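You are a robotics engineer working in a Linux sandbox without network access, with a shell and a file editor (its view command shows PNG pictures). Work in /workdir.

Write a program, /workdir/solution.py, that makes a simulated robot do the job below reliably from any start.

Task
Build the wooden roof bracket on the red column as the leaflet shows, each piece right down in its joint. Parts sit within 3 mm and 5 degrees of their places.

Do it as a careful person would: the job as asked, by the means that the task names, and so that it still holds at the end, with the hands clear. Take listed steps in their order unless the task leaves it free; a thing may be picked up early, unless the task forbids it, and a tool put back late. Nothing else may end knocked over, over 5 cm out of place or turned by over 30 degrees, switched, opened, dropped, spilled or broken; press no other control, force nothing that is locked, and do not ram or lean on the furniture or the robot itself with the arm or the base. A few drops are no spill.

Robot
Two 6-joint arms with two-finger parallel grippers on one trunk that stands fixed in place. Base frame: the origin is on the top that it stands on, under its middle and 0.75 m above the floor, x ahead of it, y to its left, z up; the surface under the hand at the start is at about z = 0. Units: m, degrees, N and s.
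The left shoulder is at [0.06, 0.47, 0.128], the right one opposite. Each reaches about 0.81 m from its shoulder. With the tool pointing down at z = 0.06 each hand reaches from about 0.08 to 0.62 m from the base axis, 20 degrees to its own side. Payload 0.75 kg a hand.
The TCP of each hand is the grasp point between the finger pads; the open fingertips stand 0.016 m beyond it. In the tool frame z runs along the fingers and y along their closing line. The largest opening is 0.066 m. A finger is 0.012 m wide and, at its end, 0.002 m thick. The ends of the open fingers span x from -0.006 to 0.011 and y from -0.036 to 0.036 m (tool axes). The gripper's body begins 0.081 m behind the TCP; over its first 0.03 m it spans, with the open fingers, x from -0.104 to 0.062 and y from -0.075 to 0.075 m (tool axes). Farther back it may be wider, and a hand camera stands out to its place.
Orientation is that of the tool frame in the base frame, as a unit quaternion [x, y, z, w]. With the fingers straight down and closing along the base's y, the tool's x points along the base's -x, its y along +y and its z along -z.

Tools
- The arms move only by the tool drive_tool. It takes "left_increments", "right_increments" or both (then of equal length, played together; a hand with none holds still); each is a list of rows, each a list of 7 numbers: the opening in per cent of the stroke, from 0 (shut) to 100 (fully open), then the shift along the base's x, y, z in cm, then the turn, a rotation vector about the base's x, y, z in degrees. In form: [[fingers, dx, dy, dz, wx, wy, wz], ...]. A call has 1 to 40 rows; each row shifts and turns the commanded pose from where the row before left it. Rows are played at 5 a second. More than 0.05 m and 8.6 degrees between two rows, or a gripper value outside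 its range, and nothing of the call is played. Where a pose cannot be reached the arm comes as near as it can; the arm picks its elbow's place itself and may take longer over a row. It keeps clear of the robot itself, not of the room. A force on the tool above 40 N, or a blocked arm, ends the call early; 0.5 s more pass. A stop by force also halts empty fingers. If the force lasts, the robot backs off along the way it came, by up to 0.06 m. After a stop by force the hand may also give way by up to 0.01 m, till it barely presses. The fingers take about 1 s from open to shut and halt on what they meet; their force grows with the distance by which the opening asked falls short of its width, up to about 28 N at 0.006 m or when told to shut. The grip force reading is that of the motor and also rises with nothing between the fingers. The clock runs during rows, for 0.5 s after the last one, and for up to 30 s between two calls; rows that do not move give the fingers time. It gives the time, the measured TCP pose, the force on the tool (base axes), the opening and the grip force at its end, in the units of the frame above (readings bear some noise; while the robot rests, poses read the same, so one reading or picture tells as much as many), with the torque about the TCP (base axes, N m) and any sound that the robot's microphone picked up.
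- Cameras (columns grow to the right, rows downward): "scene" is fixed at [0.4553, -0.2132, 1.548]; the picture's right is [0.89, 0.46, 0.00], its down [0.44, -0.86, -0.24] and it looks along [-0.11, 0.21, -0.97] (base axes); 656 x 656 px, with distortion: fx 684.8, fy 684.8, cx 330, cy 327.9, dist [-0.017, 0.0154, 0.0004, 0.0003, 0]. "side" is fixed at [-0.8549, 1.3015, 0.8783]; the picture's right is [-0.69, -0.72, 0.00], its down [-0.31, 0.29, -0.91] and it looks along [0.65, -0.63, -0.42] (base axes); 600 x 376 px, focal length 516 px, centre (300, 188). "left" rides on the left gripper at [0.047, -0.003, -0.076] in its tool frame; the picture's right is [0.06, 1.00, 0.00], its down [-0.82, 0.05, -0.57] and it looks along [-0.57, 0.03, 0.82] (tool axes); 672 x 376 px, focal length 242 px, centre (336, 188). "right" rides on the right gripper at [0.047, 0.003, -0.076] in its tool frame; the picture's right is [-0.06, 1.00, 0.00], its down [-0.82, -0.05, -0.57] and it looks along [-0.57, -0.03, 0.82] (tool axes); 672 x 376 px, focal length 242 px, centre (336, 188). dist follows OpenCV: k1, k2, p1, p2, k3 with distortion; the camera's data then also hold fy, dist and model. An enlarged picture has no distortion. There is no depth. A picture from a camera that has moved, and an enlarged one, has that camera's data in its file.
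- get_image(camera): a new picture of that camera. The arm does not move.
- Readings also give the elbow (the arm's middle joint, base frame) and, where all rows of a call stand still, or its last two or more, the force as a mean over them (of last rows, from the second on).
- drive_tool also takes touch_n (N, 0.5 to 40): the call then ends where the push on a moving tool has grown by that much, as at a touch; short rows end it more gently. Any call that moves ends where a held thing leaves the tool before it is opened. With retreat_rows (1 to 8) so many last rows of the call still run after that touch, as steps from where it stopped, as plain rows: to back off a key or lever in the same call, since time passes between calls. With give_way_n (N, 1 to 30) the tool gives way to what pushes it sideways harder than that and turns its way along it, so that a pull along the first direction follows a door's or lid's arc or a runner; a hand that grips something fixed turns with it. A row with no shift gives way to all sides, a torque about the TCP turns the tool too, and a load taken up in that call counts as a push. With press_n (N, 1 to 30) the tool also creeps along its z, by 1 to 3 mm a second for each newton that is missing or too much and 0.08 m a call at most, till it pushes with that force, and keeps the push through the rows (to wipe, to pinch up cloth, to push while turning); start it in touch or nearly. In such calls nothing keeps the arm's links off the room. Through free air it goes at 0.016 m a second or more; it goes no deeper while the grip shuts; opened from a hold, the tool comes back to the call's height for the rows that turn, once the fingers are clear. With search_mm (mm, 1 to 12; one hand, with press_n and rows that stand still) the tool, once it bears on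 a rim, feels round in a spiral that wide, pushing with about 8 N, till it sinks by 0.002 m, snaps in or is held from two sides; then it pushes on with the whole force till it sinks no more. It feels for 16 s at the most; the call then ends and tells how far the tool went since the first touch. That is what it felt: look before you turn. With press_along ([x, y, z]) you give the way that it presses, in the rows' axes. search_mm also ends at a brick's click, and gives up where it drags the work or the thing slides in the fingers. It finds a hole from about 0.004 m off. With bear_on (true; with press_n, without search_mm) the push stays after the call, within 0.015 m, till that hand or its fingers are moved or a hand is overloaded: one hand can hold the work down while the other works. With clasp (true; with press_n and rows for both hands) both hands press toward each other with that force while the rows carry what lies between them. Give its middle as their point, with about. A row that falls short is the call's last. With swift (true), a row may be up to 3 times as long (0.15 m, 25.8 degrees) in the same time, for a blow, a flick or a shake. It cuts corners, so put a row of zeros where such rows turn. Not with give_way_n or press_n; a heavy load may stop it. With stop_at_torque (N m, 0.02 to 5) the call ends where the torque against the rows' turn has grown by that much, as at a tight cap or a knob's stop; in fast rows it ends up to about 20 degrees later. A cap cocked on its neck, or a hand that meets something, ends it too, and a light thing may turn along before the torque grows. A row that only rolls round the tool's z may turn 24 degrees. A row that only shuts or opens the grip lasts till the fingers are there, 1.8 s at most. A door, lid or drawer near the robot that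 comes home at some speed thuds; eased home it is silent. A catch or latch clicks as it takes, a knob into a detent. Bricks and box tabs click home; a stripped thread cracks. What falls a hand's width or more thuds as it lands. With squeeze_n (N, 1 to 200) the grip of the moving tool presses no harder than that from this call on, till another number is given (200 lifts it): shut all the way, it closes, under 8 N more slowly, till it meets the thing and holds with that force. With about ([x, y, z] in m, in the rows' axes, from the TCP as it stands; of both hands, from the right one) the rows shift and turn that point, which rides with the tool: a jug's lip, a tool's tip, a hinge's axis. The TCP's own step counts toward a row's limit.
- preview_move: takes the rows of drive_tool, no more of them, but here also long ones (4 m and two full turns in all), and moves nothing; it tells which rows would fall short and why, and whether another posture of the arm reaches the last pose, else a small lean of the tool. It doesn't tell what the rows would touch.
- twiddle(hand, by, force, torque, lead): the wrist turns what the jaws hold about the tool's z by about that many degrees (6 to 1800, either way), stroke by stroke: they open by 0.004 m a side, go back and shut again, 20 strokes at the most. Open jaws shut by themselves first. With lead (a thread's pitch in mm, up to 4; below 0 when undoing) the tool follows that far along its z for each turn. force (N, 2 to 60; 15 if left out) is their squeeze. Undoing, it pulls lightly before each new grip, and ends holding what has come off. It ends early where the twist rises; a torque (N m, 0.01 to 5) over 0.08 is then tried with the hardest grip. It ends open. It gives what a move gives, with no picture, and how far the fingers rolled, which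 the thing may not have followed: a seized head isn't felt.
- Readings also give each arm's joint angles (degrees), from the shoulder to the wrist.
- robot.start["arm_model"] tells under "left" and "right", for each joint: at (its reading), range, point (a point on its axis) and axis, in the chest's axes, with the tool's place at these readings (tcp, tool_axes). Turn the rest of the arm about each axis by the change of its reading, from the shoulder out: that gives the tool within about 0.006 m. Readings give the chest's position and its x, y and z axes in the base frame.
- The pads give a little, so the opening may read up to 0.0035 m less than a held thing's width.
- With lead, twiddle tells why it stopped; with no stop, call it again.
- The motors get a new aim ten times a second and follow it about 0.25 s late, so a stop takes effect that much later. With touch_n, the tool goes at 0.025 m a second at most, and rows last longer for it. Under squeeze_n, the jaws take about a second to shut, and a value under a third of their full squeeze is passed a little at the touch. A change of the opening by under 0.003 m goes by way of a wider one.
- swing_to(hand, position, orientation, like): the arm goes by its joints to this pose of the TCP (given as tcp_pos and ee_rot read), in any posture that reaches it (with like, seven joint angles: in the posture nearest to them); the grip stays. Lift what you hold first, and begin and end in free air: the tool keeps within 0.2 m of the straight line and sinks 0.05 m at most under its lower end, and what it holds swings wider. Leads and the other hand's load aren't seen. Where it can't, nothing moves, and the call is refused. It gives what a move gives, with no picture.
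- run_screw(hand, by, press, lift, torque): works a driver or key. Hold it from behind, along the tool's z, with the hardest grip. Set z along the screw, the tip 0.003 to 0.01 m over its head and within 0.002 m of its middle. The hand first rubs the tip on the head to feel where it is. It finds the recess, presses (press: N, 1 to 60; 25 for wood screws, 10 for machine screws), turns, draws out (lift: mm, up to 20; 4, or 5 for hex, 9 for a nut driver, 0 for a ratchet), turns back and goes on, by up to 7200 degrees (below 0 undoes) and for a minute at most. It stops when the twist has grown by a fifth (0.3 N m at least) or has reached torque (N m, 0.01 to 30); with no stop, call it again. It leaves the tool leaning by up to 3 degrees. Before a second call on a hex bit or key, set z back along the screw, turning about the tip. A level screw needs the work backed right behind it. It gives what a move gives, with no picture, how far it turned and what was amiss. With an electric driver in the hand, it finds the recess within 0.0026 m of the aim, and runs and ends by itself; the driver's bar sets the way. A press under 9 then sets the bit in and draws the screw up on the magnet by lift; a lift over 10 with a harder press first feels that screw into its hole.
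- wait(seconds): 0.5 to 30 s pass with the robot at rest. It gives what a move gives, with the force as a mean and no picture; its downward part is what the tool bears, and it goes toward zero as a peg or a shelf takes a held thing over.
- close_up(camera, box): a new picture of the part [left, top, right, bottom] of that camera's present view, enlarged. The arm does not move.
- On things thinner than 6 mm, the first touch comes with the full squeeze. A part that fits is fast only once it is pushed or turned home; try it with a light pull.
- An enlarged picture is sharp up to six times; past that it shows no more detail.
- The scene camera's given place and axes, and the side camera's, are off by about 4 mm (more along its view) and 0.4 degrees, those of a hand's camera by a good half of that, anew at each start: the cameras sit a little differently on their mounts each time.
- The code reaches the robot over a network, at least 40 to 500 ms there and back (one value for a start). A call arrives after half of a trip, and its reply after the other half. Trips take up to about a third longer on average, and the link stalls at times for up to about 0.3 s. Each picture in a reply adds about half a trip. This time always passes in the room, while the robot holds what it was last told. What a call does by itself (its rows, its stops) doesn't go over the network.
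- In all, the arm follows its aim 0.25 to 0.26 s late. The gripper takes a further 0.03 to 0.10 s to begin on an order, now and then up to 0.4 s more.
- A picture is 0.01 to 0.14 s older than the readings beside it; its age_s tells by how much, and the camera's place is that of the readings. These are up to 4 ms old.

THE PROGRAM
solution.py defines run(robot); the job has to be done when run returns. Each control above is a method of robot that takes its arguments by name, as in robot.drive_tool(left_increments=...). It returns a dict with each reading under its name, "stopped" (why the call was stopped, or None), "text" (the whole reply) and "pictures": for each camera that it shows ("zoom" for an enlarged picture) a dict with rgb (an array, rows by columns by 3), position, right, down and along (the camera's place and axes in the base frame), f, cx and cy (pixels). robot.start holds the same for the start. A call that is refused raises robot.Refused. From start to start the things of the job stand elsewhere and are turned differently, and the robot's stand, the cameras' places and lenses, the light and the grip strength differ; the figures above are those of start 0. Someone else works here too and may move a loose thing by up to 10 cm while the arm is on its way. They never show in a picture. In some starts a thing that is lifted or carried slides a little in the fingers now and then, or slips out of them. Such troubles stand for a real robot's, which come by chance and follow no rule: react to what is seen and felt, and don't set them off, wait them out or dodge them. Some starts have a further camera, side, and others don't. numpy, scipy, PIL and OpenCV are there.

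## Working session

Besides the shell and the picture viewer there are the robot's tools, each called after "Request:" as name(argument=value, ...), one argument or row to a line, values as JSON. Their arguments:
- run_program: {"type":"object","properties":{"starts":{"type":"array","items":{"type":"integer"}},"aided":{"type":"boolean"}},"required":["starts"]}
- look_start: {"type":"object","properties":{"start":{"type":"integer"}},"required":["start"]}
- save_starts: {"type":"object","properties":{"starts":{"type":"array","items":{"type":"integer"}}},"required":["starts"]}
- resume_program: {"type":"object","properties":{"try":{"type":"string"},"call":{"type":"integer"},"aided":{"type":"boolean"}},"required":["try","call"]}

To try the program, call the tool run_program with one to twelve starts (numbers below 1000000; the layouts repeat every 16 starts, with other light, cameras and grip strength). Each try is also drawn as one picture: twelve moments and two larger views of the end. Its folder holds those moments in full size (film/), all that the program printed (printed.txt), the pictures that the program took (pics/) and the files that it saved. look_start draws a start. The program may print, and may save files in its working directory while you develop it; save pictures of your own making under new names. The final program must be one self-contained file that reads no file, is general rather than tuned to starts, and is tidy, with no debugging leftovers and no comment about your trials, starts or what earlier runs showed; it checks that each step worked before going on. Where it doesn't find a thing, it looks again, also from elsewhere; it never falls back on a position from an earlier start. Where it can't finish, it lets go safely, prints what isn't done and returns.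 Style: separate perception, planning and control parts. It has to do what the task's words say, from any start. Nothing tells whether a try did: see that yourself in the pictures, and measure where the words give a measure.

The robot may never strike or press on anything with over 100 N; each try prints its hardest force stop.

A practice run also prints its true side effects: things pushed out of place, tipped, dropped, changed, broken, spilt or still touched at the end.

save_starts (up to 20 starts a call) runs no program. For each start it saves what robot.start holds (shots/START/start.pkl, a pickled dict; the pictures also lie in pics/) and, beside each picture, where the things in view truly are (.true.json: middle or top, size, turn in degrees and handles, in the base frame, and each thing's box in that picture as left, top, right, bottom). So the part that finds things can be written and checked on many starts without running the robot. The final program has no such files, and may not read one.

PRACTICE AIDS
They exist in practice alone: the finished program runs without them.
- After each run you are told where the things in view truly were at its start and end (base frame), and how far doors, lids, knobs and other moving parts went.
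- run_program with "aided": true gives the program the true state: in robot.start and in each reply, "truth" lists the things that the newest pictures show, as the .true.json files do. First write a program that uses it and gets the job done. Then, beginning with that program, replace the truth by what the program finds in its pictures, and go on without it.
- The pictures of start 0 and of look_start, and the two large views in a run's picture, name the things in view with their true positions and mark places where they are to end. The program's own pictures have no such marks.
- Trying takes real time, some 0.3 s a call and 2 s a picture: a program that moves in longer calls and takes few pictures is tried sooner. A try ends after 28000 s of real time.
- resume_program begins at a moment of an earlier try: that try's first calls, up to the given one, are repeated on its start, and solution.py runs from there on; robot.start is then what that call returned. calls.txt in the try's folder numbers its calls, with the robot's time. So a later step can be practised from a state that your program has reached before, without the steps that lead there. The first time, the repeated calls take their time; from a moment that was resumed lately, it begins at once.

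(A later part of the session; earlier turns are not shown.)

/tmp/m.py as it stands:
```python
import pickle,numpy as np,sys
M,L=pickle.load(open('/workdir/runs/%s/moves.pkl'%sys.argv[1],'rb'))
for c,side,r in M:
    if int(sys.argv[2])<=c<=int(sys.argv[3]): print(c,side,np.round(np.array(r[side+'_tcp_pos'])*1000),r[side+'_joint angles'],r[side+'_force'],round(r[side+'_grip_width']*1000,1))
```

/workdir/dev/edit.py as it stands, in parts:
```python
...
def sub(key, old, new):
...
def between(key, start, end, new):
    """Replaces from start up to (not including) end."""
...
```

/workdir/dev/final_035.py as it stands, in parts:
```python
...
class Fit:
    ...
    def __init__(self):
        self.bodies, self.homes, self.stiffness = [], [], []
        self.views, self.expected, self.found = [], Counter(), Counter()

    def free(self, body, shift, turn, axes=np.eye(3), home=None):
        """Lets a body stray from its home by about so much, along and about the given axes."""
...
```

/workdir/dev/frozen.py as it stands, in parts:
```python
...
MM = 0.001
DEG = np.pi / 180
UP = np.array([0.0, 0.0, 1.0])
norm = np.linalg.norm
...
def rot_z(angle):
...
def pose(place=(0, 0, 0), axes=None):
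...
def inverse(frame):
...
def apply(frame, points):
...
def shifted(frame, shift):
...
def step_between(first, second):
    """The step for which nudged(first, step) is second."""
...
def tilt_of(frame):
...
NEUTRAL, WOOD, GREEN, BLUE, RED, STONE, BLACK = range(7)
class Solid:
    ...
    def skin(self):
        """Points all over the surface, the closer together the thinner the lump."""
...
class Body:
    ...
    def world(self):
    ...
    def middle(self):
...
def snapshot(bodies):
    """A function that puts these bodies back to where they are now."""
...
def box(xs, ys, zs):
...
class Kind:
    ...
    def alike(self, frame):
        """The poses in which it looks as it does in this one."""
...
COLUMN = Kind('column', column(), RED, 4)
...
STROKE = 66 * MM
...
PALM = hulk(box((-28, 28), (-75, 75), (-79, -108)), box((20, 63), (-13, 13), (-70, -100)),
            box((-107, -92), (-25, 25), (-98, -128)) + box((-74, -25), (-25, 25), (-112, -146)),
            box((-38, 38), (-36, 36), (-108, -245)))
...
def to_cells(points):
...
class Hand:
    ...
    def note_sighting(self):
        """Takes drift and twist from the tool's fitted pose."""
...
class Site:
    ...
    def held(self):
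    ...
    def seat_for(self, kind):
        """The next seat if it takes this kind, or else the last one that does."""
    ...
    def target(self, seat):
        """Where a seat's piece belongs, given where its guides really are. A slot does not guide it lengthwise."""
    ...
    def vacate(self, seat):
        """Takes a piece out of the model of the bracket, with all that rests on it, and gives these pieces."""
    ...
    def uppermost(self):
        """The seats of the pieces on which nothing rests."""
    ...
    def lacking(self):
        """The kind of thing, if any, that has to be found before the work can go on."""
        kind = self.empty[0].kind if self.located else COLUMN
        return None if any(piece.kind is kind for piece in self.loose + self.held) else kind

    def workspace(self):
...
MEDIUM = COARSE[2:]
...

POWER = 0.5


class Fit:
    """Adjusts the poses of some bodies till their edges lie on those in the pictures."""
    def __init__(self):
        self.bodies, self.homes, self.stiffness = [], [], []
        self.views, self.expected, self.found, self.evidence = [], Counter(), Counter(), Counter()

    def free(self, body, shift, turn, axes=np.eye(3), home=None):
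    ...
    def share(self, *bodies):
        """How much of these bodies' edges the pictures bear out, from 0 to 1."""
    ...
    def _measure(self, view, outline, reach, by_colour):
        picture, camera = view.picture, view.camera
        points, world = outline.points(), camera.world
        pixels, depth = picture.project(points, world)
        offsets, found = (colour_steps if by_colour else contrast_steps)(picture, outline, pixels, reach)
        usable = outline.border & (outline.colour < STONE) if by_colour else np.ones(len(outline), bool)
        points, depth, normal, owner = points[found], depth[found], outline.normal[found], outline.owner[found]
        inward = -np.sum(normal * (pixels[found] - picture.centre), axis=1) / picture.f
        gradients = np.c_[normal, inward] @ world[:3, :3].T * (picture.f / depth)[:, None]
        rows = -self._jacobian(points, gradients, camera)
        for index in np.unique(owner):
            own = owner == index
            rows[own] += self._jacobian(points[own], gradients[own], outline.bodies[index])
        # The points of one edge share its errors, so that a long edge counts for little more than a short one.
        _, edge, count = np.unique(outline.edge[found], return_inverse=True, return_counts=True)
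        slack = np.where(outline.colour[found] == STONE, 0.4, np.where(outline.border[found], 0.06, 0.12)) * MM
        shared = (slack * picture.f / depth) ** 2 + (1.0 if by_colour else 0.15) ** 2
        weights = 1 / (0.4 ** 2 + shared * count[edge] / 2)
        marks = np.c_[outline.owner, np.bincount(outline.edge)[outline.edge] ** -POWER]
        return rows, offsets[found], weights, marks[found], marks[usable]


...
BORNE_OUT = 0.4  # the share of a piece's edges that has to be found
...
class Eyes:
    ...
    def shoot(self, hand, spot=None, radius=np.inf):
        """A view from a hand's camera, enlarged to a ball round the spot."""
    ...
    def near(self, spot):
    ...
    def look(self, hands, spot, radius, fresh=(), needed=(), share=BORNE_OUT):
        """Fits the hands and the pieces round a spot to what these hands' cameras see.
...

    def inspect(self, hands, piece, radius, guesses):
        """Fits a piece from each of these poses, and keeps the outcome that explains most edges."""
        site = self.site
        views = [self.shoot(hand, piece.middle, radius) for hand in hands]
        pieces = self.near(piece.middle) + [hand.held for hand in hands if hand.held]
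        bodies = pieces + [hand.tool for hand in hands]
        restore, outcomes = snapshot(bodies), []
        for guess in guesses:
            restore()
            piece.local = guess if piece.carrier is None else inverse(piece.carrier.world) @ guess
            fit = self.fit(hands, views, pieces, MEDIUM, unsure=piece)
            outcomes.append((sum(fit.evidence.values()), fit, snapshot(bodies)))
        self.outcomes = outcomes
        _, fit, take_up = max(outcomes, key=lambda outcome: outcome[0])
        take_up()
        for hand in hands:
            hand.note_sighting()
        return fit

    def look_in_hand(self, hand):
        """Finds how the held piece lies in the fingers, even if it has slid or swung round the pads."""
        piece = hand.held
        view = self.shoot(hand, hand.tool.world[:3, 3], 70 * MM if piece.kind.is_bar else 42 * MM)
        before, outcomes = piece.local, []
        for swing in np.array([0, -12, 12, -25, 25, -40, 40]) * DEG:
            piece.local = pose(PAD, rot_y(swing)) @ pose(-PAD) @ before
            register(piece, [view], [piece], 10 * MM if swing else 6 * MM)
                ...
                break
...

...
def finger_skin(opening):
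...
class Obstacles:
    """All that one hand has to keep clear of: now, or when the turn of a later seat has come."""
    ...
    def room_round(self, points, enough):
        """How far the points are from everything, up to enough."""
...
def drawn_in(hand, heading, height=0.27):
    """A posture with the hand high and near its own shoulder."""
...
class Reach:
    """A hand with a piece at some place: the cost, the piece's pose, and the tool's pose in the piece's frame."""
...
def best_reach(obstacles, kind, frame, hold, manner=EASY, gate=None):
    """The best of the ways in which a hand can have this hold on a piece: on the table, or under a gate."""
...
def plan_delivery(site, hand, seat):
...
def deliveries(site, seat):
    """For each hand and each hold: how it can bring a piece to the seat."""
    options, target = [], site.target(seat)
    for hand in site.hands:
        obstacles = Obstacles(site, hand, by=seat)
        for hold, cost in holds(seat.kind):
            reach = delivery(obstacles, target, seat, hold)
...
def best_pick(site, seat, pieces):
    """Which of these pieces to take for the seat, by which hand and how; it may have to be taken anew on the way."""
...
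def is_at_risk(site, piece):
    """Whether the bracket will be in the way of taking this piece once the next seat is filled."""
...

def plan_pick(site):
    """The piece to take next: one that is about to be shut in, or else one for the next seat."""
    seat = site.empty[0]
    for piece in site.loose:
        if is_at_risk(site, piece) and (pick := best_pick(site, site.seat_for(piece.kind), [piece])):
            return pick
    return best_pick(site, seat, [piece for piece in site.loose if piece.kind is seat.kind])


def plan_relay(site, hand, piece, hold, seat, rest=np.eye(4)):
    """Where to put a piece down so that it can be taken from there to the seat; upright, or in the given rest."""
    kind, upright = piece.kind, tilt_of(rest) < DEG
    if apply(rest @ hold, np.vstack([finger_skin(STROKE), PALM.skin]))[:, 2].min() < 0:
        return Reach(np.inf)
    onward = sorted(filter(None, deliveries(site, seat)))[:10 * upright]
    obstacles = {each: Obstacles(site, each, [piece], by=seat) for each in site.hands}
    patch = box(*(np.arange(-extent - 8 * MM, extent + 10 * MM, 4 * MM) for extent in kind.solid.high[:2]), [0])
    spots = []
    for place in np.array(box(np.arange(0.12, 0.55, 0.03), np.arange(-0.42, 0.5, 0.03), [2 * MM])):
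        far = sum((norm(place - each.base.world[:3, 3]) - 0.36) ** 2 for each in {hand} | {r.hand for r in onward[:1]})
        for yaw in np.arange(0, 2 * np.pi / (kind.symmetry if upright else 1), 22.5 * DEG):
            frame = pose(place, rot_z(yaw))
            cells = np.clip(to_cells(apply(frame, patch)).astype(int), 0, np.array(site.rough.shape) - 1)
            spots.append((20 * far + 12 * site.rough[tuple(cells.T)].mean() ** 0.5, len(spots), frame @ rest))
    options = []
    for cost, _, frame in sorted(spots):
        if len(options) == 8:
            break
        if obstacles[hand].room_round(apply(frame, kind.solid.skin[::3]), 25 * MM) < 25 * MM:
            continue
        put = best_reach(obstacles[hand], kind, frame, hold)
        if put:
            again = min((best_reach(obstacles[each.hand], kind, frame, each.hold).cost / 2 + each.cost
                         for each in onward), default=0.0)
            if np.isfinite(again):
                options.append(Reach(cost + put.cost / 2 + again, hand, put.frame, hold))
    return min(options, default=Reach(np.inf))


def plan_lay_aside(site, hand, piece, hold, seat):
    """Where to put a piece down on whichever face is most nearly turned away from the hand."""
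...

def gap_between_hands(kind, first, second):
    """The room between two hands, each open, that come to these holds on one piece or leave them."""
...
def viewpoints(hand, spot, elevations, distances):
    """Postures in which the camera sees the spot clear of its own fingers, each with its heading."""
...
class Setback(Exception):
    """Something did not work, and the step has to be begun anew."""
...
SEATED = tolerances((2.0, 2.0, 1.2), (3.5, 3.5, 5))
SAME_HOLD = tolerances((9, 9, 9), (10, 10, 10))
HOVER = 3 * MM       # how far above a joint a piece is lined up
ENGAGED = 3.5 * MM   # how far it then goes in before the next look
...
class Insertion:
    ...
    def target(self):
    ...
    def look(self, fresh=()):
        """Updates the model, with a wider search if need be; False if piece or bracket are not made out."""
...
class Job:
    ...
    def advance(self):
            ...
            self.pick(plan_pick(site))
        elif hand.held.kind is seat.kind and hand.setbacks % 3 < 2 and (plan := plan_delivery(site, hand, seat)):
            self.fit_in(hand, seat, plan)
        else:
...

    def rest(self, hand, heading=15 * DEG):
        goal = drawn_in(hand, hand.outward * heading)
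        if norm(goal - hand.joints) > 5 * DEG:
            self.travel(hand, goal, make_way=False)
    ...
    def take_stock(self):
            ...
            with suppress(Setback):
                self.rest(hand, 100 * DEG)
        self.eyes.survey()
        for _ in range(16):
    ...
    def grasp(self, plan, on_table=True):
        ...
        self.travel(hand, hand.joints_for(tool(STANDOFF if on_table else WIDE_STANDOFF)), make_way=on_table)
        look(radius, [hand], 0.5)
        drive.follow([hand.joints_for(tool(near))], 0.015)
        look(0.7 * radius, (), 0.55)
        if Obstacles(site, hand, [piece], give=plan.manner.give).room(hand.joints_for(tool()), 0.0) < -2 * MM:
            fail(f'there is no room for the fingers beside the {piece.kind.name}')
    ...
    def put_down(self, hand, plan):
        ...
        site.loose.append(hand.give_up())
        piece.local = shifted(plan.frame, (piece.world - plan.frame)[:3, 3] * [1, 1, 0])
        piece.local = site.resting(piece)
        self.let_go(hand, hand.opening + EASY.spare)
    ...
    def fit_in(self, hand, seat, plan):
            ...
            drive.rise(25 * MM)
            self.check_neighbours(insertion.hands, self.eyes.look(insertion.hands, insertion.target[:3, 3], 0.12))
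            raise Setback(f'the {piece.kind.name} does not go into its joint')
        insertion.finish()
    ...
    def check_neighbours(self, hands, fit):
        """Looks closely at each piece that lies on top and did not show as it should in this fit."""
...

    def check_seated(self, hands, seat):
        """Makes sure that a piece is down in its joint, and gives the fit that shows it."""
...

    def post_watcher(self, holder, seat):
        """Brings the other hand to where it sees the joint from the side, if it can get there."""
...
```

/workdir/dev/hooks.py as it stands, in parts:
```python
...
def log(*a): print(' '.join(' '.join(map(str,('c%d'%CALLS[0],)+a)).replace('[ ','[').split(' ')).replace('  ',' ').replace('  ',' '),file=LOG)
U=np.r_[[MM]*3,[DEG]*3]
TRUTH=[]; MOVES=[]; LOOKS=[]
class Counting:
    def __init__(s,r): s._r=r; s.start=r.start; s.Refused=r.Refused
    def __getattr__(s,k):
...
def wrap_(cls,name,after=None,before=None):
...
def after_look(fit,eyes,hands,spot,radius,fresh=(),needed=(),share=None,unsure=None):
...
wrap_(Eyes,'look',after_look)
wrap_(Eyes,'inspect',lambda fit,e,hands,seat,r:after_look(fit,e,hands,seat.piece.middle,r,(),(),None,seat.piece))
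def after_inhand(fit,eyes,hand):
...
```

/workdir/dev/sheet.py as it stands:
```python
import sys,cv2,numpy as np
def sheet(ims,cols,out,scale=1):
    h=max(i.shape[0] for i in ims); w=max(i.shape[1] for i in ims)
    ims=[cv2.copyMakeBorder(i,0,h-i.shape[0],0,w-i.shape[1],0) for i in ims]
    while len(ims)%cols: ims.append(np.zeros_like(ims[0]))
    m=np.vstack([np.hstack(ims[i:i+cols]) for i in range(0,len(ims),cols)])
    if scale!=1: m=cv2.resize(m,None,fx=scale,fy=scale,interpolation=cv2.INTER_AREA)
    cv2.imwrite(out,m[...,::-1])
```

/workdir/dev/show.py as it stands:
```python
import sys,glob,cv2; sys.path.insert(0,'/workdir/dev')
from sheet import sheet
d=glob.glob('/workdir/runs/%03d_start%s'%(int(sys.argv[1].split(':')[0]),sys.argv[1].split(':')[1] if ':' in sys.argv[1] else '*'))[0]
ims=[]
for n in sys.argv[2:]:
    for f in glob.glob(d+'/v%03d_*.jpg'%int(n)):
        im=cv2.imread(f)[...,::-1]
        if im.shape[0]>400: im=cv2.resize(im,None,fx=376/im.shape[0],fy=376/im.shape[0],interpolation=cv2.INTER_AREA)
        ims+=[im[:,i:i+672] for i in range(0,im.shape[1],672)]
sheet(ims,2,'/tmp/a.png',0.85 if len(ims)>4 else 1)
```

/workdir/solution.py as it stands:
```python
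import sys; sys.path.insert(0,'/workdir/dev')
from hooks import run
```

```bash
cd /workdir; cat src/e_finder.py; cat dev/edit.py; cat dev/build.py
```

```text
from d_tracker import *

# ---------------------------------------------------------------------------------------------
# Finding things without knowing where they are
# ---------------------------------------------------------------------------------------------

MID_LEVEL = 14 * MM


def stitched(tiles):
    """One picture's data from close-ups of the same camera."""
    f = min(tile['f'] for tile in tiles)
    corners = [(np.array([[0, 0], tile['rgb'].shape[1::-1]]) - [tile['cx'], tile['cy']]) * f / tile['f']
               for tile in tiles]
    low, high = np.floor(np.min(corners, axis=(0, 1))), np.ceil(np.max(corners, axis=(0, 1)))
    rgb = np.zeros((*(high - low).astype(int)[::-1], 3), np.uint8)
    for tile, corner in zip(tiles, corners):
        scale = f / tile['f']
        warp = np.c_[np.eye(2) * scale, corner[0] - low + (scale - 1) / 2]
        cv2.warpAffine(np.asarray(tile['rgb']), warp, rgb.shape[1::-1], rgb, cv2.INTER_LINEAR, cv2.BORDER_TRANSPARENT)
    return dict(tiles[0], rgb=rgb, f=f, cx=-low[0], cy=-low[1])


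def table_grey(view):
    """The tint that the table has in this camera."""
    points = np.dstack([AREA, np.zeros(AREA.shape[:2])])[30:270:2, 40:-40:2]
    pixels = view.project(points)
    inside = view.picture.contains(pixels)
    light, tint = sample(view.picture.smooth, pixels).mean(2)[inside], sample(view.picture.tints, pixels)[inside]
    return np.median(tint[light > 0.55 * np.percentile(light, 85)], axis=0)


def fill_hull(image, points, value):
    """Fills the convex hull of points, given as (column, row)."""
    fixed = np.round(np.clip(points, -2e4, 2e4) * 16).astype(np.int32)
    cv2.fillConvexPoly(image, cv2.convexHull(fixed), value, cv2.LINE_8, 4)


def grown(mask, cells):
    return cv2.dilate(mask.astype(np.uint8), np.ones((2 * cells + 1,) * 2, np.uint8)) > 0


def footprint(bodies):
    """The cells under these bodies."""
    mask = np.zeros(AREA.shape[:2], np.uint8)
    for body in bodies:
        fill_hull(mask, to_cells(apply(body.world, body.solid.corners))[:, ::-1], 1)
    return mask > 0


def cut_off(corners, level):
    """The corners of what is below a level of a convex lump."""
    low, high = corners[corners[:, 2] <= level, None], corners[corners[:, 2] > level]
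    crossings = low + (high - low) * (level - low[..., 2:]) / (high[:, 2:] - low[..., 2:])
    return np.vstack([low[:, 0], crossings.reshape(-1, 3)])


class Overhead:
    """A view redrawn as a map, cell by cell as in AREA, of what lies at about the given level."""

    def __init__(self, view, known, level=MID_LEVEL):
        self.view, self.level = view, level
        points = np.dstack([AREA, np.full(AREA.shape[:2], level)])
        pixels = view.project(points)
        steep = norm(points - view.origin, axis=2) < 2 * (view.origin[2] - level)
        self.light = sample(view.picture.smooth, pixels).mean(2)
        self.open = view.picture.contains(pixels, 2) & steep & ~self.covered(known + view.screens)
        self.paints = {colour: sample(paint, pixels) * self.open for colour, paint in view.picture.paints.items()}
        table = np.percentile(self.light[self.open], 60) if self.open.any() else 0.0
        self.lit = self.open & (self.light > 0.3 * table)

    @property
    def coloured(self):
        return sum(self.paints.values()) > 0.5

    def shadow(self, points):
        """Where the points seem to lie on the map."""
        origin = self.view.origin
        return origin + (points - origin) * (origin[2] - self.level) / np.maximum(origin[2] - points[:, 2:], 0.01)

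    def covered(self, bodies):
        mask = np.zeros(AREA.shape[:2], np.uint8)
        for body in bodies:
            for lump in body.solid.lumps:
                corners = cut_off(apply(body.world, lump), self.view.origin[2] - 0.02)
                if len(corners):
                    fill_hull(mask, to_cells(self.shadow(corners))[:, ::-1], 1)
        return grown(mask, 1)

    def stamp(self, kind, frame, centre, half):
        """The silhouette of a piece, in a square of cells round a centre."""
        image = np.zeros((2 * half + 1, 2 * half + 1), np.float32)
        for lump in itertools.compress(kind.solid.lumps, kind.solid.colours == kind.colour):
            fill_hull(image, (self.shadow(apply(frame, lump))[:, 1::-1] - centre[1::-1]) / CELL + half, 1.0)
        return image

    def guesses(self, blob, kind, toppled):
        """For each way that the piece may lie: how well its best place explains the blob, and the piece there."""
        evidence = np.where(blob, self.paints[kind.colour], -1.0 * (self.lit & ~self.coloured)).astype(np.float32)
        cells = np.argwhere(blob)
        low, high = cells.min(0), cells.max(0) + 1
        centre = np.r_[AREA_LOW + cells.mean(0) * CELL, 0.0]
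        half = int(1.6 * kind.solid.radius / CELL)
        room = half if kind.solid.high[2] > 50 * MM else 0
        patch = np.pad(evidence, half + room)[low[0]:high[0] + 2 * (half + room), low[1]:high[1] + 2 * (half + room)]
        for number, rest in enumerate(kind.rests(toppled)):
            period = 2 * np.pi / (1 if number else kind.symmetry)
            for yaw in np.linspace(0, period, int(period * kind.solid.radius / (6 * MM)) + 1, endpoint=False):
                frame = pose(centre + 2 * MM * UP, rot_z(yaw)) @ rest
                stamp = self.stamp(kind, frame, centre, half)
                scores = cv2.matchTemplate(patch, stamp, cv2.TM_CCORR)
                best = np.array(np.unravel_index(scores.argmax(), scores.shape))
                shift = np.r_[AREA_LOW + (low + best - room) * CELL, 0.0] - centre
                yield scores.max() - 0.1 * stamp.sum(), Piece(kind, shifted(frame, shift))

    def ends_agree(self, bar, kinds):
        """Whether a bar does not go on beyond its ends. They may be hidden if it is the longest of these kinds."""
        longest = max(kinds, key=lambda kind: kind.solid.radius)
        for end in (-1, 1):
            beyond = box(end * (bar.solid.high[0] + np.arange(6, 15, 2) * MM), (-3 * MM, 3 * MM), [11 * MM])
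            cells = np.round(to_cells(self.shadow(apply(bar.world, beyond)))).astype(int)
            cells = tuple(np.clip(cells, 0, np.array(self.lit.shape) - 1).T)
            painted = self.paints[bar.kind.colour][cells] > 0.5
            if np.mean(painted if bar.kind is longest else painted | ~self.lit[cells]) > 0.5:
                return False
        return True

    def stands_out(self, piece):
        """Whether a piece is more than a patch of something larger of its colour."""
        inner = grown(self.covered([piece]), 1)
        return self.paints[piece.kind.colour][grown(inner, 4) & ~inner].mean() < 0.4

    def propped(self, piece):
        """Ways in which a piece that is seen about there may lean on something."""
        steepest = 25 * DEG * np.array([1, min(1.0, 35 * MM / piece.solid.radius), 0])
        ray, heading = piece.middle - self.view.origin, rot_z(yaw_of(piece.world))
        for way in [np.zeros(3)] + [rot_z(angle)[0] for angle in np.arange(6) * 60 * DEG]:
            frame = pose(piece.middle, to_matrix(heading @ (way * steepest))) @ pose(-piece.middle) @ piece.world
            lowest = apply(frame, piece.solid.corners)[:, 2].min()
            yield Piece(piece.kind, shifted(frame, ray * (3 * MM - lowest) / ray[2]))

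    def identify(self, blob, kinds, known, toppled, slack):
        """The piece that a blob shows, if its edges and its colour bear it out."""
        view = View(self.view.picture, self.view.camera, self.view.screens + known)

        def ranked(pieces, rise, tilt, stages):
            fits = (Fit().free(piece, (0.01, 0.01, rise), (tilt, tilt, 10 * DEG)) for piece in pieces)
            shares = [fit.run([view], fit.bodies, stages).share(*fit.bodies) for fit in fits]
            return sorted(zip(shares, pieces), key=lambda each: -each[0])

        guesses = [guess for kind in kinds for guess in self.guesses(blob, kind, toppled)]
        top = max(score for score, _ in guesses)
        if top <= 0:
            return None
        likely = [piece for score, piece in guesses if score > (0.7 if piece.solid.radius < 50 * MM else 0.92) * top]
        options = ranked(likely, slack * MM, slack * DEG / 2, FINE)
        share, best = options[0]
        for count in (7, 3) if toppled else ():
            if share < 0.75:
                leaning = [each for _, piece in options[:count] for each in self.propped(piece)]
                options = ranked(leaning, 4 * slack * MM, 15 * DEG, MEDIUM[:2] + FINE)
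                share, best = max((share, best), (options[0][0] - 0.12, options[0][1]), key=lambda each: each[0])
        if share < 0.45 or np.prod(view.cover(best, [])) < 0.6 or not self.stands_out(best):
            return None
        return best if not best.kind.is_bar or self.ends_agree(best, kinds) else None

    def find(self, wanted, known, toppled=False, slack=1.0):
        """The pieces that lie in full sight, at most so many of each kind as are wanted.

        They are wiped off the map. Slack grows with the doubt about the camera's pose.
        """
        found = []
        for colour, paint in self.paints.items():
            untried = paint > 0.5
            while kinds := [kind for kind in wanted - Counter(piece.kind for piece in found) if kind.colour == colour]:
                joined = cv2.morphologyEx(untried.astype(np.uint8), cv2.MORPH_CLOSE, np.ones((3, 3), np.uint8))
                labels = cv2.connectedComponents(joined)[1]
                sizes = np.bincount(labels[untried], minlength=1)
                if sizes.max() * CELL ** 2 < (20 * MM) ** 2:
                    break
                blob = untried & (labels == sizes.argmax())
                piece = self.identify(blob, kinds, known + found, toppled, slack)
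                if piece:
                    found.append(piece)
                    blob = self.covered([piece])
                    for each in self.paints.values():
                        each[blob] = 0
                untried &= ~blob
        return found

    def hints(self, colours):
        """Where one of these colours shows in a patch that is not too large for a piece."""
        patches = sum((self.paints[colour] for colour in colours), np.zeros_like(self.light)) > 0.5
        patches = cv2.morphologyEx(patches.astype(np.uint8), cv2.MORPH_OPEN, np.ones((3, 3), np.uint8)) > 0
        labels = cv2.connectedComponents(grown(patches, 2).astype(np.uint8))[1]
        return patches & (np.bincount(labels.ravel()) * CELL ** 2 < 0.015)[labels]

    def steps(self):
        """Where the brightness changes abruptly, as it does at a tray's rim."""
        light = np.log(self.light + 5)
        return cv2.morphologyEx(light, cv2.MORPH_GRADIENT, np.ones((3, 3), np.uint8)) > 0.17


def find_trays(view, known):
    """The trays: each has a rim that is lighter than what lies on either side of it."""
    overhead, trays = Overhead(view, known, TRAYS[0].high[2]), []
    light = np.log(overhead.light + 5)
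    for solid in TRAYS:
        usable = overhead.lit & ~grown(footprint(trays), 2)
        sides, margin = [], int(solid.radius / CELL) + 1
        for axis, sign in itertools.product((0, 1), (-1, 1)):
            outside, inside = (np.roll(light, sign * cells, axis) for cells in (-3, 2))
            ridge = np.clip(light - outside, -0.05, 0.15) + np.clip(light - inside, -0.05, 0.1)
            line = np.roll(np.c_[np.full(20, sign), np.linspace(-0.9, 0.9, 20)], axis, 1) * (solid.high[:2] - 2 * MM)
            sides.append((np.pad(ridge * usable, margin), line))
        best_score, best = 0.1, None
        for yaw in np.arange(-25, 26) * DEG:
            scores = np.mean([sum(ridge[i:i + light.shape[0], j:j + light.shape[1]]
                                  for i, j in np.round(line @ rot_z(yaw)[:2, :2].T / CELL).astype(int) + margin)
                              / len(line) for ridge, line in sides], axis=0)
            if scores.max() > best_score:
                place = AREA[np.unravel_index(scores.argmax(), scores.shape)]
                best_score, best = scores.max(), Body(pose((*place, 0), rot_z(yaw)), solid)
        trays += filter(None, [best])
    return trays


def find_leaflet(view):
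    """The leaflet: the outline of a leaning sheet that is lighter inside, with print on it."""
    light = np.log(view.picture.smooth.mean(2) + 5)
    pixel = norm(view.origin - [0.5, 0, 0.1]) / view.picture.f
    paper = cv2.GaussianBlur(light, (0, 0), 2 * MM / pixel)
    ink = cv2.GaussianBlur(np.minimum(np.abs(light - paper), 0.2), (0, 0), 12 * MM / pixel)
    shares = np.linspace(0.03, 0.97, 10)[:, None]
    rim = np.vstack([SHEET[i - 1] + shares * (SHEET[i] - SHEET[i - 1]) for i in range(4)])
    inward = np.repeat([unit(SHEET[(i + 1) % 4] - SHEET[i]) for i in range(4)], len(shares), axis=0)
    face = SHEET.mean(0) + 0.6 * (rim - SHEET.mean(0))

    def scores(places, yaw, width):
        def at(image, points):
            return sample(image, view.project(places[:, None] + points @ rot_z(yaw).T))
        step = np.clip(at(paper, rim + width * inward) - at(paper, rim - width * inward), -0.1, 0.2)
        return step.mean(1) + 2 * at(ink, face).mean(1)

    best = np.array([0.55, 0.1, 0.0])
    for reach, step in (((0.2, 0.4, 30 * DEG), 8 * MM), ((0.012, 0.012, 3 * DEG), 2 * MM)):
        xs, ys = (np.arange(-extent, extent, step) for extent in reach[:2])
        places = np.array(box(best[0] + xs, best[1] + ys, [0.0]))
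        yaws = best[2] + np.arange(-reach[2], reach[2], step / 0.25)
        table = np.array([scores(places, yaw, step + 2 * MM) for yaw in yaws])
        turn, place = np.unravel_index(table.argmax(), table.shape)
        best = np.r_[places[place, :2], yaws[turn]]
    return Body(pose((*best[:2], 0), rot_z(best[2])), LEAFLET)
import glob
def sub(key, old, new):
    path=glob.glob('/workdir/src/%s_*.py'%key)[0] if len(key)==1 else key
    s=open(path).read(); assert s.count(old)==1,(path,old,s.count(old)); open(path,'w').write(s.replace(old,new))
def between(key, start, end, new):
    """Replaces from start up to (not including) end."""
    path=glob.glob('/workdir/src/%s_*.py'%key)[0] if len(key)==1 else key
    s=open(path).read(); assert s.count(start)==1,(path,start,s.count(start))
    i=s.index(start); j=len(s) if end is None else s.index(end,i+len(start))
    open(path,'w').write(s[:i]+new+s[j:])
"""python3 dev/build.py [dev|final]: joins src/ into one file."""
import glob,re,sys
text=''
for path in sorted(glob.glob('/workdir/src/?_*.py')):
    s=re.sub(r'^from [a-z]_\w+ import \*\n+','',open(path).read())
    text+=('\n\n' if text else '')+s.rstrip('\n')+'\n'
compile(text,'solution.py','exec')
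open('/workdir/dev/frozen.py','w').write(text)
if sys.argv[1:]==['final']: open('/workdir/solution.py','w').write(text)
else: open('/workdir/solution.py','w').write("import sys; sys.path.insert(0,'/workdir/dev')\nfrom hooks import run\n")
print(len(text.split('\n')),'lines')
```

```bash
cd /workdir; cat > /tmp/e1.py <<'EOF'
import sys; sys.path.insert(0,'/workdir/dev')
from edit import *
sub('d','POWER = 0.5\n\n\n','')
sub('d',"marks = np.c_[outline.owner, np.bincount(outline.edge)[outline.edge] ** -POWER]","marks = np.c_[outline.owner, np.bincount(outline.edge)[outline.edge] ** -0.5]")
sub('d',"""        self.views, self.expected, self.found, self.evidence = [], Counter(), Counter(), Counter()
""","""        self.views, self.expected, self.found = [], Counter(), Counter()
        self.evidence = Counter()  # for each body: the edges that were found, less those that were not
""")
between('f','    def inspect(','    def look_in_hand','''    def inspect(self, hands, piece, radius, others=()):
        """Fits a piece freely. It is also tried in other poses, and stays in one if that explains more edges."""
        views = [self.shoot(hand, piece.middle, radius) for hand in hands]
        pieces = self.near(piece.middle) + [hand.held for hand in hands if hand.held]
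        bodies = pieces + [hand.tool for hand in hands]
        restore, outcomes = snapshot(bodies), []
        for guess in [piece.world, *others]:
            restore()
            piece.local = guess if piece.carrier is None else inverse(piece.carrier.world) @ guess
            fit = self.fit(hands, views, pieces, MEDIUM, unsure=piece)
            favour = 4 * (not outcomes) + 3 * (tilt_of(piece.world) < 10 * DEG)
            outcomes.append((fit.evidence[piece] + favour, fit, snapshot(bodies)))
        _, fit, take_up = max(outcomes, key=lambda outcome: outcome[0])
        take_up()
        for hand in hands:
            hand.note_sighting()
        return fit

    def is_turned_over(self, hand, piece, radius):
        """Whether a loose piece lies on another face than it seemed to; the model is then put right."""
        before, restore = piece.world, snapshot([piece, hand.tool])
        self.inspect([hand], piece, radius, [before @ turn for turn in piece.kind.turnovers])
        if norm(step_between(before, piece.world)[3:]) > 45 * DEG:
            return True
        restore()
        hand.note_sighting()
        return False

''')
sub('e',"""            return sorted(zip(shares, pieces), key=lambda each: -each[0])
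""","""            return sorted(zip(shares, pieces), key=lambda each: 0.1 * (tilt_of(each[1].world) > 45 * DEG) - each[0])
""")
sub('c','''        kind = self.empty[0].kind if self.located else COLUMN
        return None if any(piece.kind is kind for piece in self.loose + self.held) else kind
''','''        if not self.located:
            return COLUMN
        kind = self.empty[0].kind
        return None if self.held or any(piece.kind is kind for piece in self.loose) else kind
''')
sub('c','''    @property
    def empty(self):''','''    @property
    def perched(self):
        """The pieces that lie on the bracket but not down in their joints."""
        return [piece for piece in self.loose if piece.middle[2] > 80 * MM]

    @property
    def empty(self):''')
between('g','def plan_pick(site):','def gap_between_hands','''def plan_pick(site):
    """The piece to take next: one that sits badly, one that is about to be shut in, or else one for the next seat."""
    seat = site.empty[0]
    if site.perched:
        return best_pick(site, site.seat_for(site.perched[0].kind), site.perched[:1])
    for piece in site.loose:
        if is_at_risk(site, piece) and (pick := best_pick(site, site.seat_for(piece.kind), [piece])):
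            return pick
    return best_pick(site, seat, [piece for piece in site.loose if piece.kind is seat.kind])


def plan_spot(site, hand, piece, hold, seat, rest, onward=()):
    """Where on the table to put a piece down in this rest, so that one of the onward deliveries can start there."""
    kind = piece.kind
    obstacles = {each: Obstacles(site, each, [piece], by=seat) for each in site.hands}
    patch = box(*(np.arange(-extent - 8 * MM, extent + 10 * MM, 4 * MM) for extent in kind.solid.high[:2]), [0])
    spots = []
    for place in np.array(box(np.arange(0.12, 0.55, 0.03), np.arange(-0.42, 0.5, 0.03), [2 * MM])):
        far = sum((norm(place - each.base.world[:3, 3]) - 0.36) ** 2 for each in {hand} | {r.hand for r in onward[:1]})
        for yaw in np.arange(0, 2 * np.pi / (kind.symmetry if tilt_of(rest) < DEG else 1), 22.5 * DEG):
            frame = pose(place, rot_z(yaw))
            cells = np.clip(to_cells(apply(frame, patch)).astype(int), 0, np.array(site.rough.shape) - 1)
            spots.append((20 * far + 12 * site.rough[tuple(cells.T)].mean() ** 0.5, len(spots), frame @ rest))
    options = []
    for cost, _, frame in sorted(spots):
        if len(options) == 8:
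            break
        if obstacles[hand].room_round(apply(frame, kind.solid.skin[::3]), 25 * MM) < 25 * MM:
            continue
        put = best_reach(obstacles[hand], kind, frame, hold)
        if put:
            again = min((best_reach(obstacles[each.hand], kind, frame, each.hold).cost / 2 + each.cost
                         for each in onward), default=0.0)
            if np.isfinite(again):
                options.append(Reach(cost + put.cost / 2 + again, hand, put.frame, hold))
    return min(options, default=Reach(np.inf))


def overhang(tool):
    """How far the open hand reaches below z = 0."""
    return max(0.0, -apply(tool, np.vstack([finger_skin(STROKE), PALM.skin]))[:, 2].min())


def plan_relay(site, hand, piece, hold, seat):
    """Where to stand a piece upright so that it can be taken from there to the seat."""
    if overhang(hold):
        return Reach(np.inf)
    return plan_spot(site, hand, piece, hold, seat, np.eye(4), sorted(filter(None, deliveries(site, seat)))[:10])


def plan_lay_aside(site, hand, piece, hold, seat):
    """Where to put a piece down on whichever face is most nearly turned away from the hand."""
    rests = [turned for rest in piece.kind.rests(True) for turned in piece.kind.alike(rest)]
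    rest = min(rests, key=lambda each: (each @ hold)[2, 2])
    return plan_spot(site, hand, piece, hold, seat, shifted(rest, overhang(rest @ hold) * UP))


''')
sub('g','''    for hand in site.hands:
        obstacles = Obstacles(site, hand)
        for joints, _, camera in viewpoints(''','''    for hand in (hand for hand in site.hands if not hand.held):
        obstacles = Obstacles(site, hand)
        for joints, _, camera in viewpoints(''')
sub('i','''        elif hand.held.kind is seat.kind and hand.setbacks % 3 < 2 and (plan := plan_delivery(site, hand, seat)):
''','''        elif (hand.held.kind is seat.kind and not site.perched and hand.setbacks % 3 < 2
              and (plan := plan_delivery(site, hand, seat))):
''')
sub('i',"                self.rest(hand, 100 * DEG)\n","                self.rest(hand, aside=not hand.held)\n")
sub('i','''    def rest(self, hand, heading=15 * DEG):
        goal = drawn_in(hand, hand.outward * heading)
''','''    def rest(self, hand, aside=False):
        goal = drawn_in(hand, hand.outward * (100 if aside else 15) * DEG)
''')
sub('i','''        look(radius, [hand], 0.5)
''','''        look(radius, [hand], 0.5)
        if on_table and self.eyes.disturbed and self.eyes.is_turned_over(hand, piece, radius):
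            raise Setback(f'the {piece.kind.name} lies on another face than it seemed to')
''')
sub('i','''        piece.local = shifted(plan.frame, (piece.world - plan.frame)[:3, 3] * [1, 1, 0])
''','''        gap = apply(plan.frame, piece.solid.corners)[:, 2].min() - 2 * MM
        piece.local = shifted(plan.frame, np.r_[(piece.world - plan.frame)[:2, 3], -gap])
''')
sub('i','''            self.check_neighbours(insertion.hands, self.eyes.look(insertion.hands, insertion.target[:3, 3], 0.12))
''','''            for guide in site.uppermost():
                if guide in seat.guides and guide.kind.colour == GREEN:
                    self.check_seated(insertion.hands, guide, SLIDES)
            self.check_neighbours(insertion.hands, self.eyes.look(insertion.hands, insertion.target[:3, 3], 0.12))
''')
between('i','    def check_seated(','    def post_watcher','''    def check_seated(self, hands, seat, slides=()):
        """Makes sure that a piece is down in its joint, and gives the fit that shows it."""
        site, piece = self.site, seat.piece
        before = piece.local
        for wider in (1.0, 1.6):
            radius = wider * (85 * MM if piece.kind.is_bar else 60 * MM) + max(slides, default=0.0)
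            fit = self.eyes.inspect(hands, piece, radius, [piece.world @ pose((slide, 0, 0)) for slide in slides])
            if fit.share(piece) <= BORNE_OUT:
                piece.local = before
            elif np.all(np.abs(step_between(site.target(seat), piece.world)) < SEATED):
                return fit
        site.loose += site.vacate(seat)
        raise Setback(f'the {piece.kind.name} is not down in its joint')

''')
sub('i','''HOVER = 3 * MM ''','''SLIDES = np.array([-24, -16, -8, 8, 16, 24]) * MM  # where a green bar is sought that may have slid in its slot
HOVER = 3 * MM ''')
sub('dev/hooks.py',"wrap_(Eyes,'inspect',lambda fit,e,hands,seat,r:after_look(fit,e,hands,seat.piece.middle,r,(),(),None,seat.piece))","wrap_(Eyes,'inspect',lambda fit,e,hands,piece,r,*a:after_look(fit,e,hands,piece.middle,r,(),(),None,piece))\nwrap_(Eyes,'is_turned_over',lambda r,e,h,p,*a:log(' turned',r,'tilt %.0f'%(tilt_of(p.world)/DEG)))")
EOF
python3 /tmp/e1.py && python3 dev/build.py && awk 'length>120' dev/frozen.py; python3 dev/unused.py; grep -n "def snapshot" -A12 src/a_geometry.py; grep -E "CHAOS|SETBACK|PICK|PUT|HANDOVER|FIT|TEXT|FOUND|SEAT|END" runs/036_start518/log.txt | cut -c1-200 | tail -50
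```

```text
2533 lines
[]
209:def snapshot(bodies):
210-    """A function that puts these bodies back to where they are now."""
211-    kept = {body: body.local.copy() for body in bodies}
212-
213-    def restore():
214-        for body, local in kept.items():
215-            body.local = local.copy()
216-    return restore
217-
218-
219-def square(side, z, x=0.0):
220-    return [(x + i * side / 2, j * side / 2, z) for i in (-1, 1) for j in (-1, 1)]
221-
c640 v239 FOUND 13 missing {'short green arm': 1} tilted [] TRUE []
c643 v241 FOUND 13 missing {'short green arm': 1} tilted [] TRUE []
c643 v242 FOUND 13 missing {'short green arm': 1} tilted [] TRUE []
c646 v244 FOUND 14 missing {} tilted [('short green arm', 99)] TRUE []
c646 v245 FOUND 14 missing {} tilted [('short green arm', 99)] TRUE []
c646 PICK left short green arm [286.2 85. 54.5] cost 10.0 tool z [-28.6 -49.6 -0. ] pad [21.7 3. 11. ] manner 0 t 1064
c651 v248 FOUND 13 missing {'short green arm': 1} tilted [] TRUE []
c651 v249 FOUND 13 missing {'short green arm': 1} tilted [] TRUE []
c651 SETBACK the short green arm is not where it was
c660 v250 FOUND 14 missing {'large block': 1} tilted [('short green arm', 155)] TRUE []
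c663 v252 FOUND 14 missing {'large block': 1} tilted [('short green arm', 158)] TRUE []
c663 v253 FOUND 14 missing {'large block': 1} tilted [('short green arm', 158)] TRUE []
c668 v255 FOUND 14 missing {'large block': 1} tilted [('short green arm', 159)] TRUE []
c668 v256 FOUND 14 missing {'large block': 1} tilted [('short green arm', 159)] TRUE []
c671 v258 FOUND 14 missing {'large block': 1} tilted [('short green arm', 160)] TRUE []
c671 v259 FOUND 14 missing {'large block': 1} tilted [('short green arm', 160)] TRUE []
c674 v261 FOUND 14 missing {'large block': 1} tilted [('short green arm', 163)] TRUE []
c674 v262 FOUND 14 missing {'large block': 1} tilted [('short green arm', 163)] TRUE []
c677 v264 FOUND 14 missing {'large block': 1} tilted [('short green arm', 163)] TRUE []
c677 v265 FOUND 15 missing {} tilted [('short green arm', 163), ('large block', 61)] TRUE []
c677 PICK left large block [376.4 22.1 25.1] cost 9.7 tool z [-0. -40.5 -40.5] pad [0. 2.5 19. ] manner 0 t 1154
c681 v268 FOUND 14 missing {'large block': 1} tilted [('short green arm', 164)] TRUE []
c681 v269 FOUND 14 missing {'large block': 1} tilted [('short green arm', 164)] TRUE []
c681 SETBACK the large block is not where it was
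c689 v270 FOUND 14 missing {'large block': 1} tilted [('short green arm', 164)] TRUE []
c692 v272 FOUND 14 missing {'large block': 1} tilted [('short green arm', 163)] TRUE []
c692 v273 FOUND 14 missing {'large block': 1} tilted [('short green arm', 163)] TRUE []
c695 v275 FOUND 14 missing {'large block': 1} tilted [('short green arm', 163)] TRUE []
c695 v276 FOUND 14 missing {'large block': 1} tilted [('short green arm', 163)] TRUE []
c698 v278 FOUND 14 missing {'large block': 1} tilted [('short green arm', 163)] TRUE []
c698 v279 FOUND 14 missing {'large block': 1} tilted [('short green arm', 163)] TRUE []
c701 v281 FOUND 14 missing {'large block': 1} tilted [('short green arm', 164)] TRUE []
c701 v282 FOUND 14 missing {'large block': 1} tilted [('short green arm', 164)] TRUE []
c704 v284 FOUND 14 missing {'large block': 1} tilted [('short green arm', 164)] TRUE []
c704 v285 FOUND 14 missing {'large block': 1} tilted [('short green arm', 164)] TRUE []
c707 v287 FOUND 14 missing {'large block': 1} tilted [('short green arm', 164)] TRUE []
c707 v288 FOUND 14 missing {'large block': 1} tilted [('short green arm', 164)] TRUE []
c710 v290 FOUND 14 missing {'large block': 1} tilted [('short green arm', 164)] TRUE []
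c710 v291 FOUND 14 missing {'large block': 1} tilted [('short green arm', 164)] TRUE []
c713 v293 FOUND 14 missing {'large block': 1} tilted [('short green arm', 164)] TRUE []
c713 v294 FOUND 14 missing {'large block': 1} tilted [('short green arm', 164)] TRUE []
c713 SETBACK no large block is in sight
c724 v295 FOUND 13 missing {'large block': 1, 'long green arm': 1} tilted [('short green arm', 164)] TRUE []
c727 v297 FOUND 15 missing {} tilted [('short green arm', 161), ('large block', 69), ('long green arm', 174)] TRUE []
c727 v298 FOUND 15 missing {} tilted [('short green arm', 161), ('large block', 69), ('long green arm', 174)] TRUE []
c727 PICK right large block [284.8 -98.3 46.2] cost 2.1 tool z [ 9.9 0. -56.4] pad [0. 0. 16.] manner 0 t 1270
c732 v301 FOUND 14 missing {'large block': 1} tilted [('short green arm', 155), ('long green arm', 174)] TRUE []
c732 v302 FOUND 14 missing {'large block': 1} tilted [('short green arm', 155), ('long green arm', 174)] TRUE []
c732 SETBACK the large block is not where it was
c735 END cpu 254.408944876 built 0 t 1301.1
```

```bash
cd /workdir; grep -n -B12 -A6 "TEXT.*force" runs/036_start718/log.txt | cut -c1-260 | head -80
```

```text
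207-c418 settle 12 False [-0.4 0.2 -0.1 0.2 1.4 -0.3]
208-c420 v103 held 0.90 built 0.92 ERR [0.1 0.7 10.5 -0.6 -1.5 0.2] L[0.1 0.1 0.7]
209-c432 settle 12 False [0.3 -0.1 0.6 0.5 1.1 -0.2]
210-c434 v104 held 0.87 built 0.94 ERR [-0.2 0.1 8.2 -0.9 -1.3 0.4] L[0.1 0.2 0.7]
211-c435 sink 1 True 1.2
212-c437 v105 held 0.90 built 0.94 ERR [-0.3 -0.2 3.8 -0.4 -1.5 0.1] L[0.4 0.2 0.8]
213-c438 sink 1 True -1.0
214-c442 v106 built 0.94 SEAT [0. 0. 0.2 0.1 -0.1 1.2] 0.93 each 0/0 26/26 46/53 74/80 7/8 39/39 80/80 0/0 126/131 179/196 85/87 0/0 310/330 L[0.4 0.2 0.6]
215-c442 PICK right small block [150.3 -373.3 10. ] cost 17.5 tool z [16.2 -20. -51.2] pad [-1.5 5.8 11.5] manner 2 t 556
216-c443 travel right off [-0.4 0.1 -0.6]
217-c444 v107 F r d[2 -4 -1] t[1 0 1] loose 0.93
218-c446 v108 loose 0.98
219:c450 TEXT right joints allow a turn about the tool's z of: [50.0, -40.0] | stops so far: 1, the hardest at 48 N | stopped in row 1 (right hand): the force on the tool passed its limit at 48 N (the readings are from after the stop); the commanded pose is no
220-c450 SETBACK the right arm was stopped: stopped in row 1 (right hand): the force on the tool passed its limit at 48 N (the readings are from after the stop); the commanded pose is now the measured one
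221-c451 PICK right small block [150.3 -373.3 10. ] cost 23.3 tool z [-0. -23.3 -52.3] pad [-0. -6. 11.5] manner 4 t 572
222-c452 travel right off [-0.5 0.2 -0.2]
223-c453 v109 F r d[1 -6 0] t[1 -1 1] loose 0.97
224-c455 v110 loose 0.98
225-c459 v111 inhand 0.96 pad [0.1 5.5 13.1] axis z [-0.3 24.8 -51.7] w 27.5
```

```bash
cd /workdir; python3 /tmp/m.py 036_start718 443 452; grep -n "^c450 TEXT" runs/036_start718/log.txt | cut -c1-900; python3 dev/show.py 036:718 107 108 109 110; sed -n '446,452p' runs/036_start718/calls.txt | cut -c1-400
```

```text
443 right [ 150. -334.   65.] [70.5, -9.2, 0.0, 138.8, -11.6, 76.0, 7.3] [0.2, 2.9, 3.7] 51.2
445 right [ 150. -346.   42.] [68.7, -7.6, 0.0, 142.9, -12.1, 69.8, 6.4] [-1.0, 0.8, 5.0] 51.2
447 right [ 150. -355.   21.] [67.3, -5.7, 0.0, 146.4, -12.7, 63.7, 6.0] [-3.1, 3.2, 21.9] 51.1
448 right [ 150. -355.   21.] [67.1, -5.7, 0.0, 146.4, -12.5, 63.5, 5.2] [-2.6, 5.7, 34.6] 50.7
449 right [ 151. -355.   21.] [67.0, -5.7, 0.0, 146.4, -12.5, 63.4, 5.0] [-2.8, 7.9, 37.3] 51.0
450 right [ 151. -355.   21.] [66.9, -5.7, 0.0, 146.4, -12.4, 63.5, 4.5] [-0.1, -0.4, 7.8] 51.1
451 right [ 152. -354.   51.] [66.5, -11.6, 0.0, 144.0, -11.6, 70.8, 2.9] [0.1, 1.0, -7.7] 51.5
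452 right [ 160. -350.   68.] [51.8, -11.5, 0.0, 139.1, -1.3, 76.2, -5.5] [-4.4, -4.8, -1.9] 39.2
219:c450 TEXT right joints allow a turn about the tool's z of: [50.0, -40.0] | stops so far: 1, the hardest at 48 N | stopped in row 1 (right hand): the force on the tool passed its limit at 48 N (the readings are from after the stop); the commanded pose is now the measured one
446 565.7 s close_up
447 567.8 s drive_tool
448 568.6 s drive_tool
449 569.5 s drive_tool
450 570.5 s drive_tool
451 571.9 s drive_tool
452 575.9 s drive_tool
```

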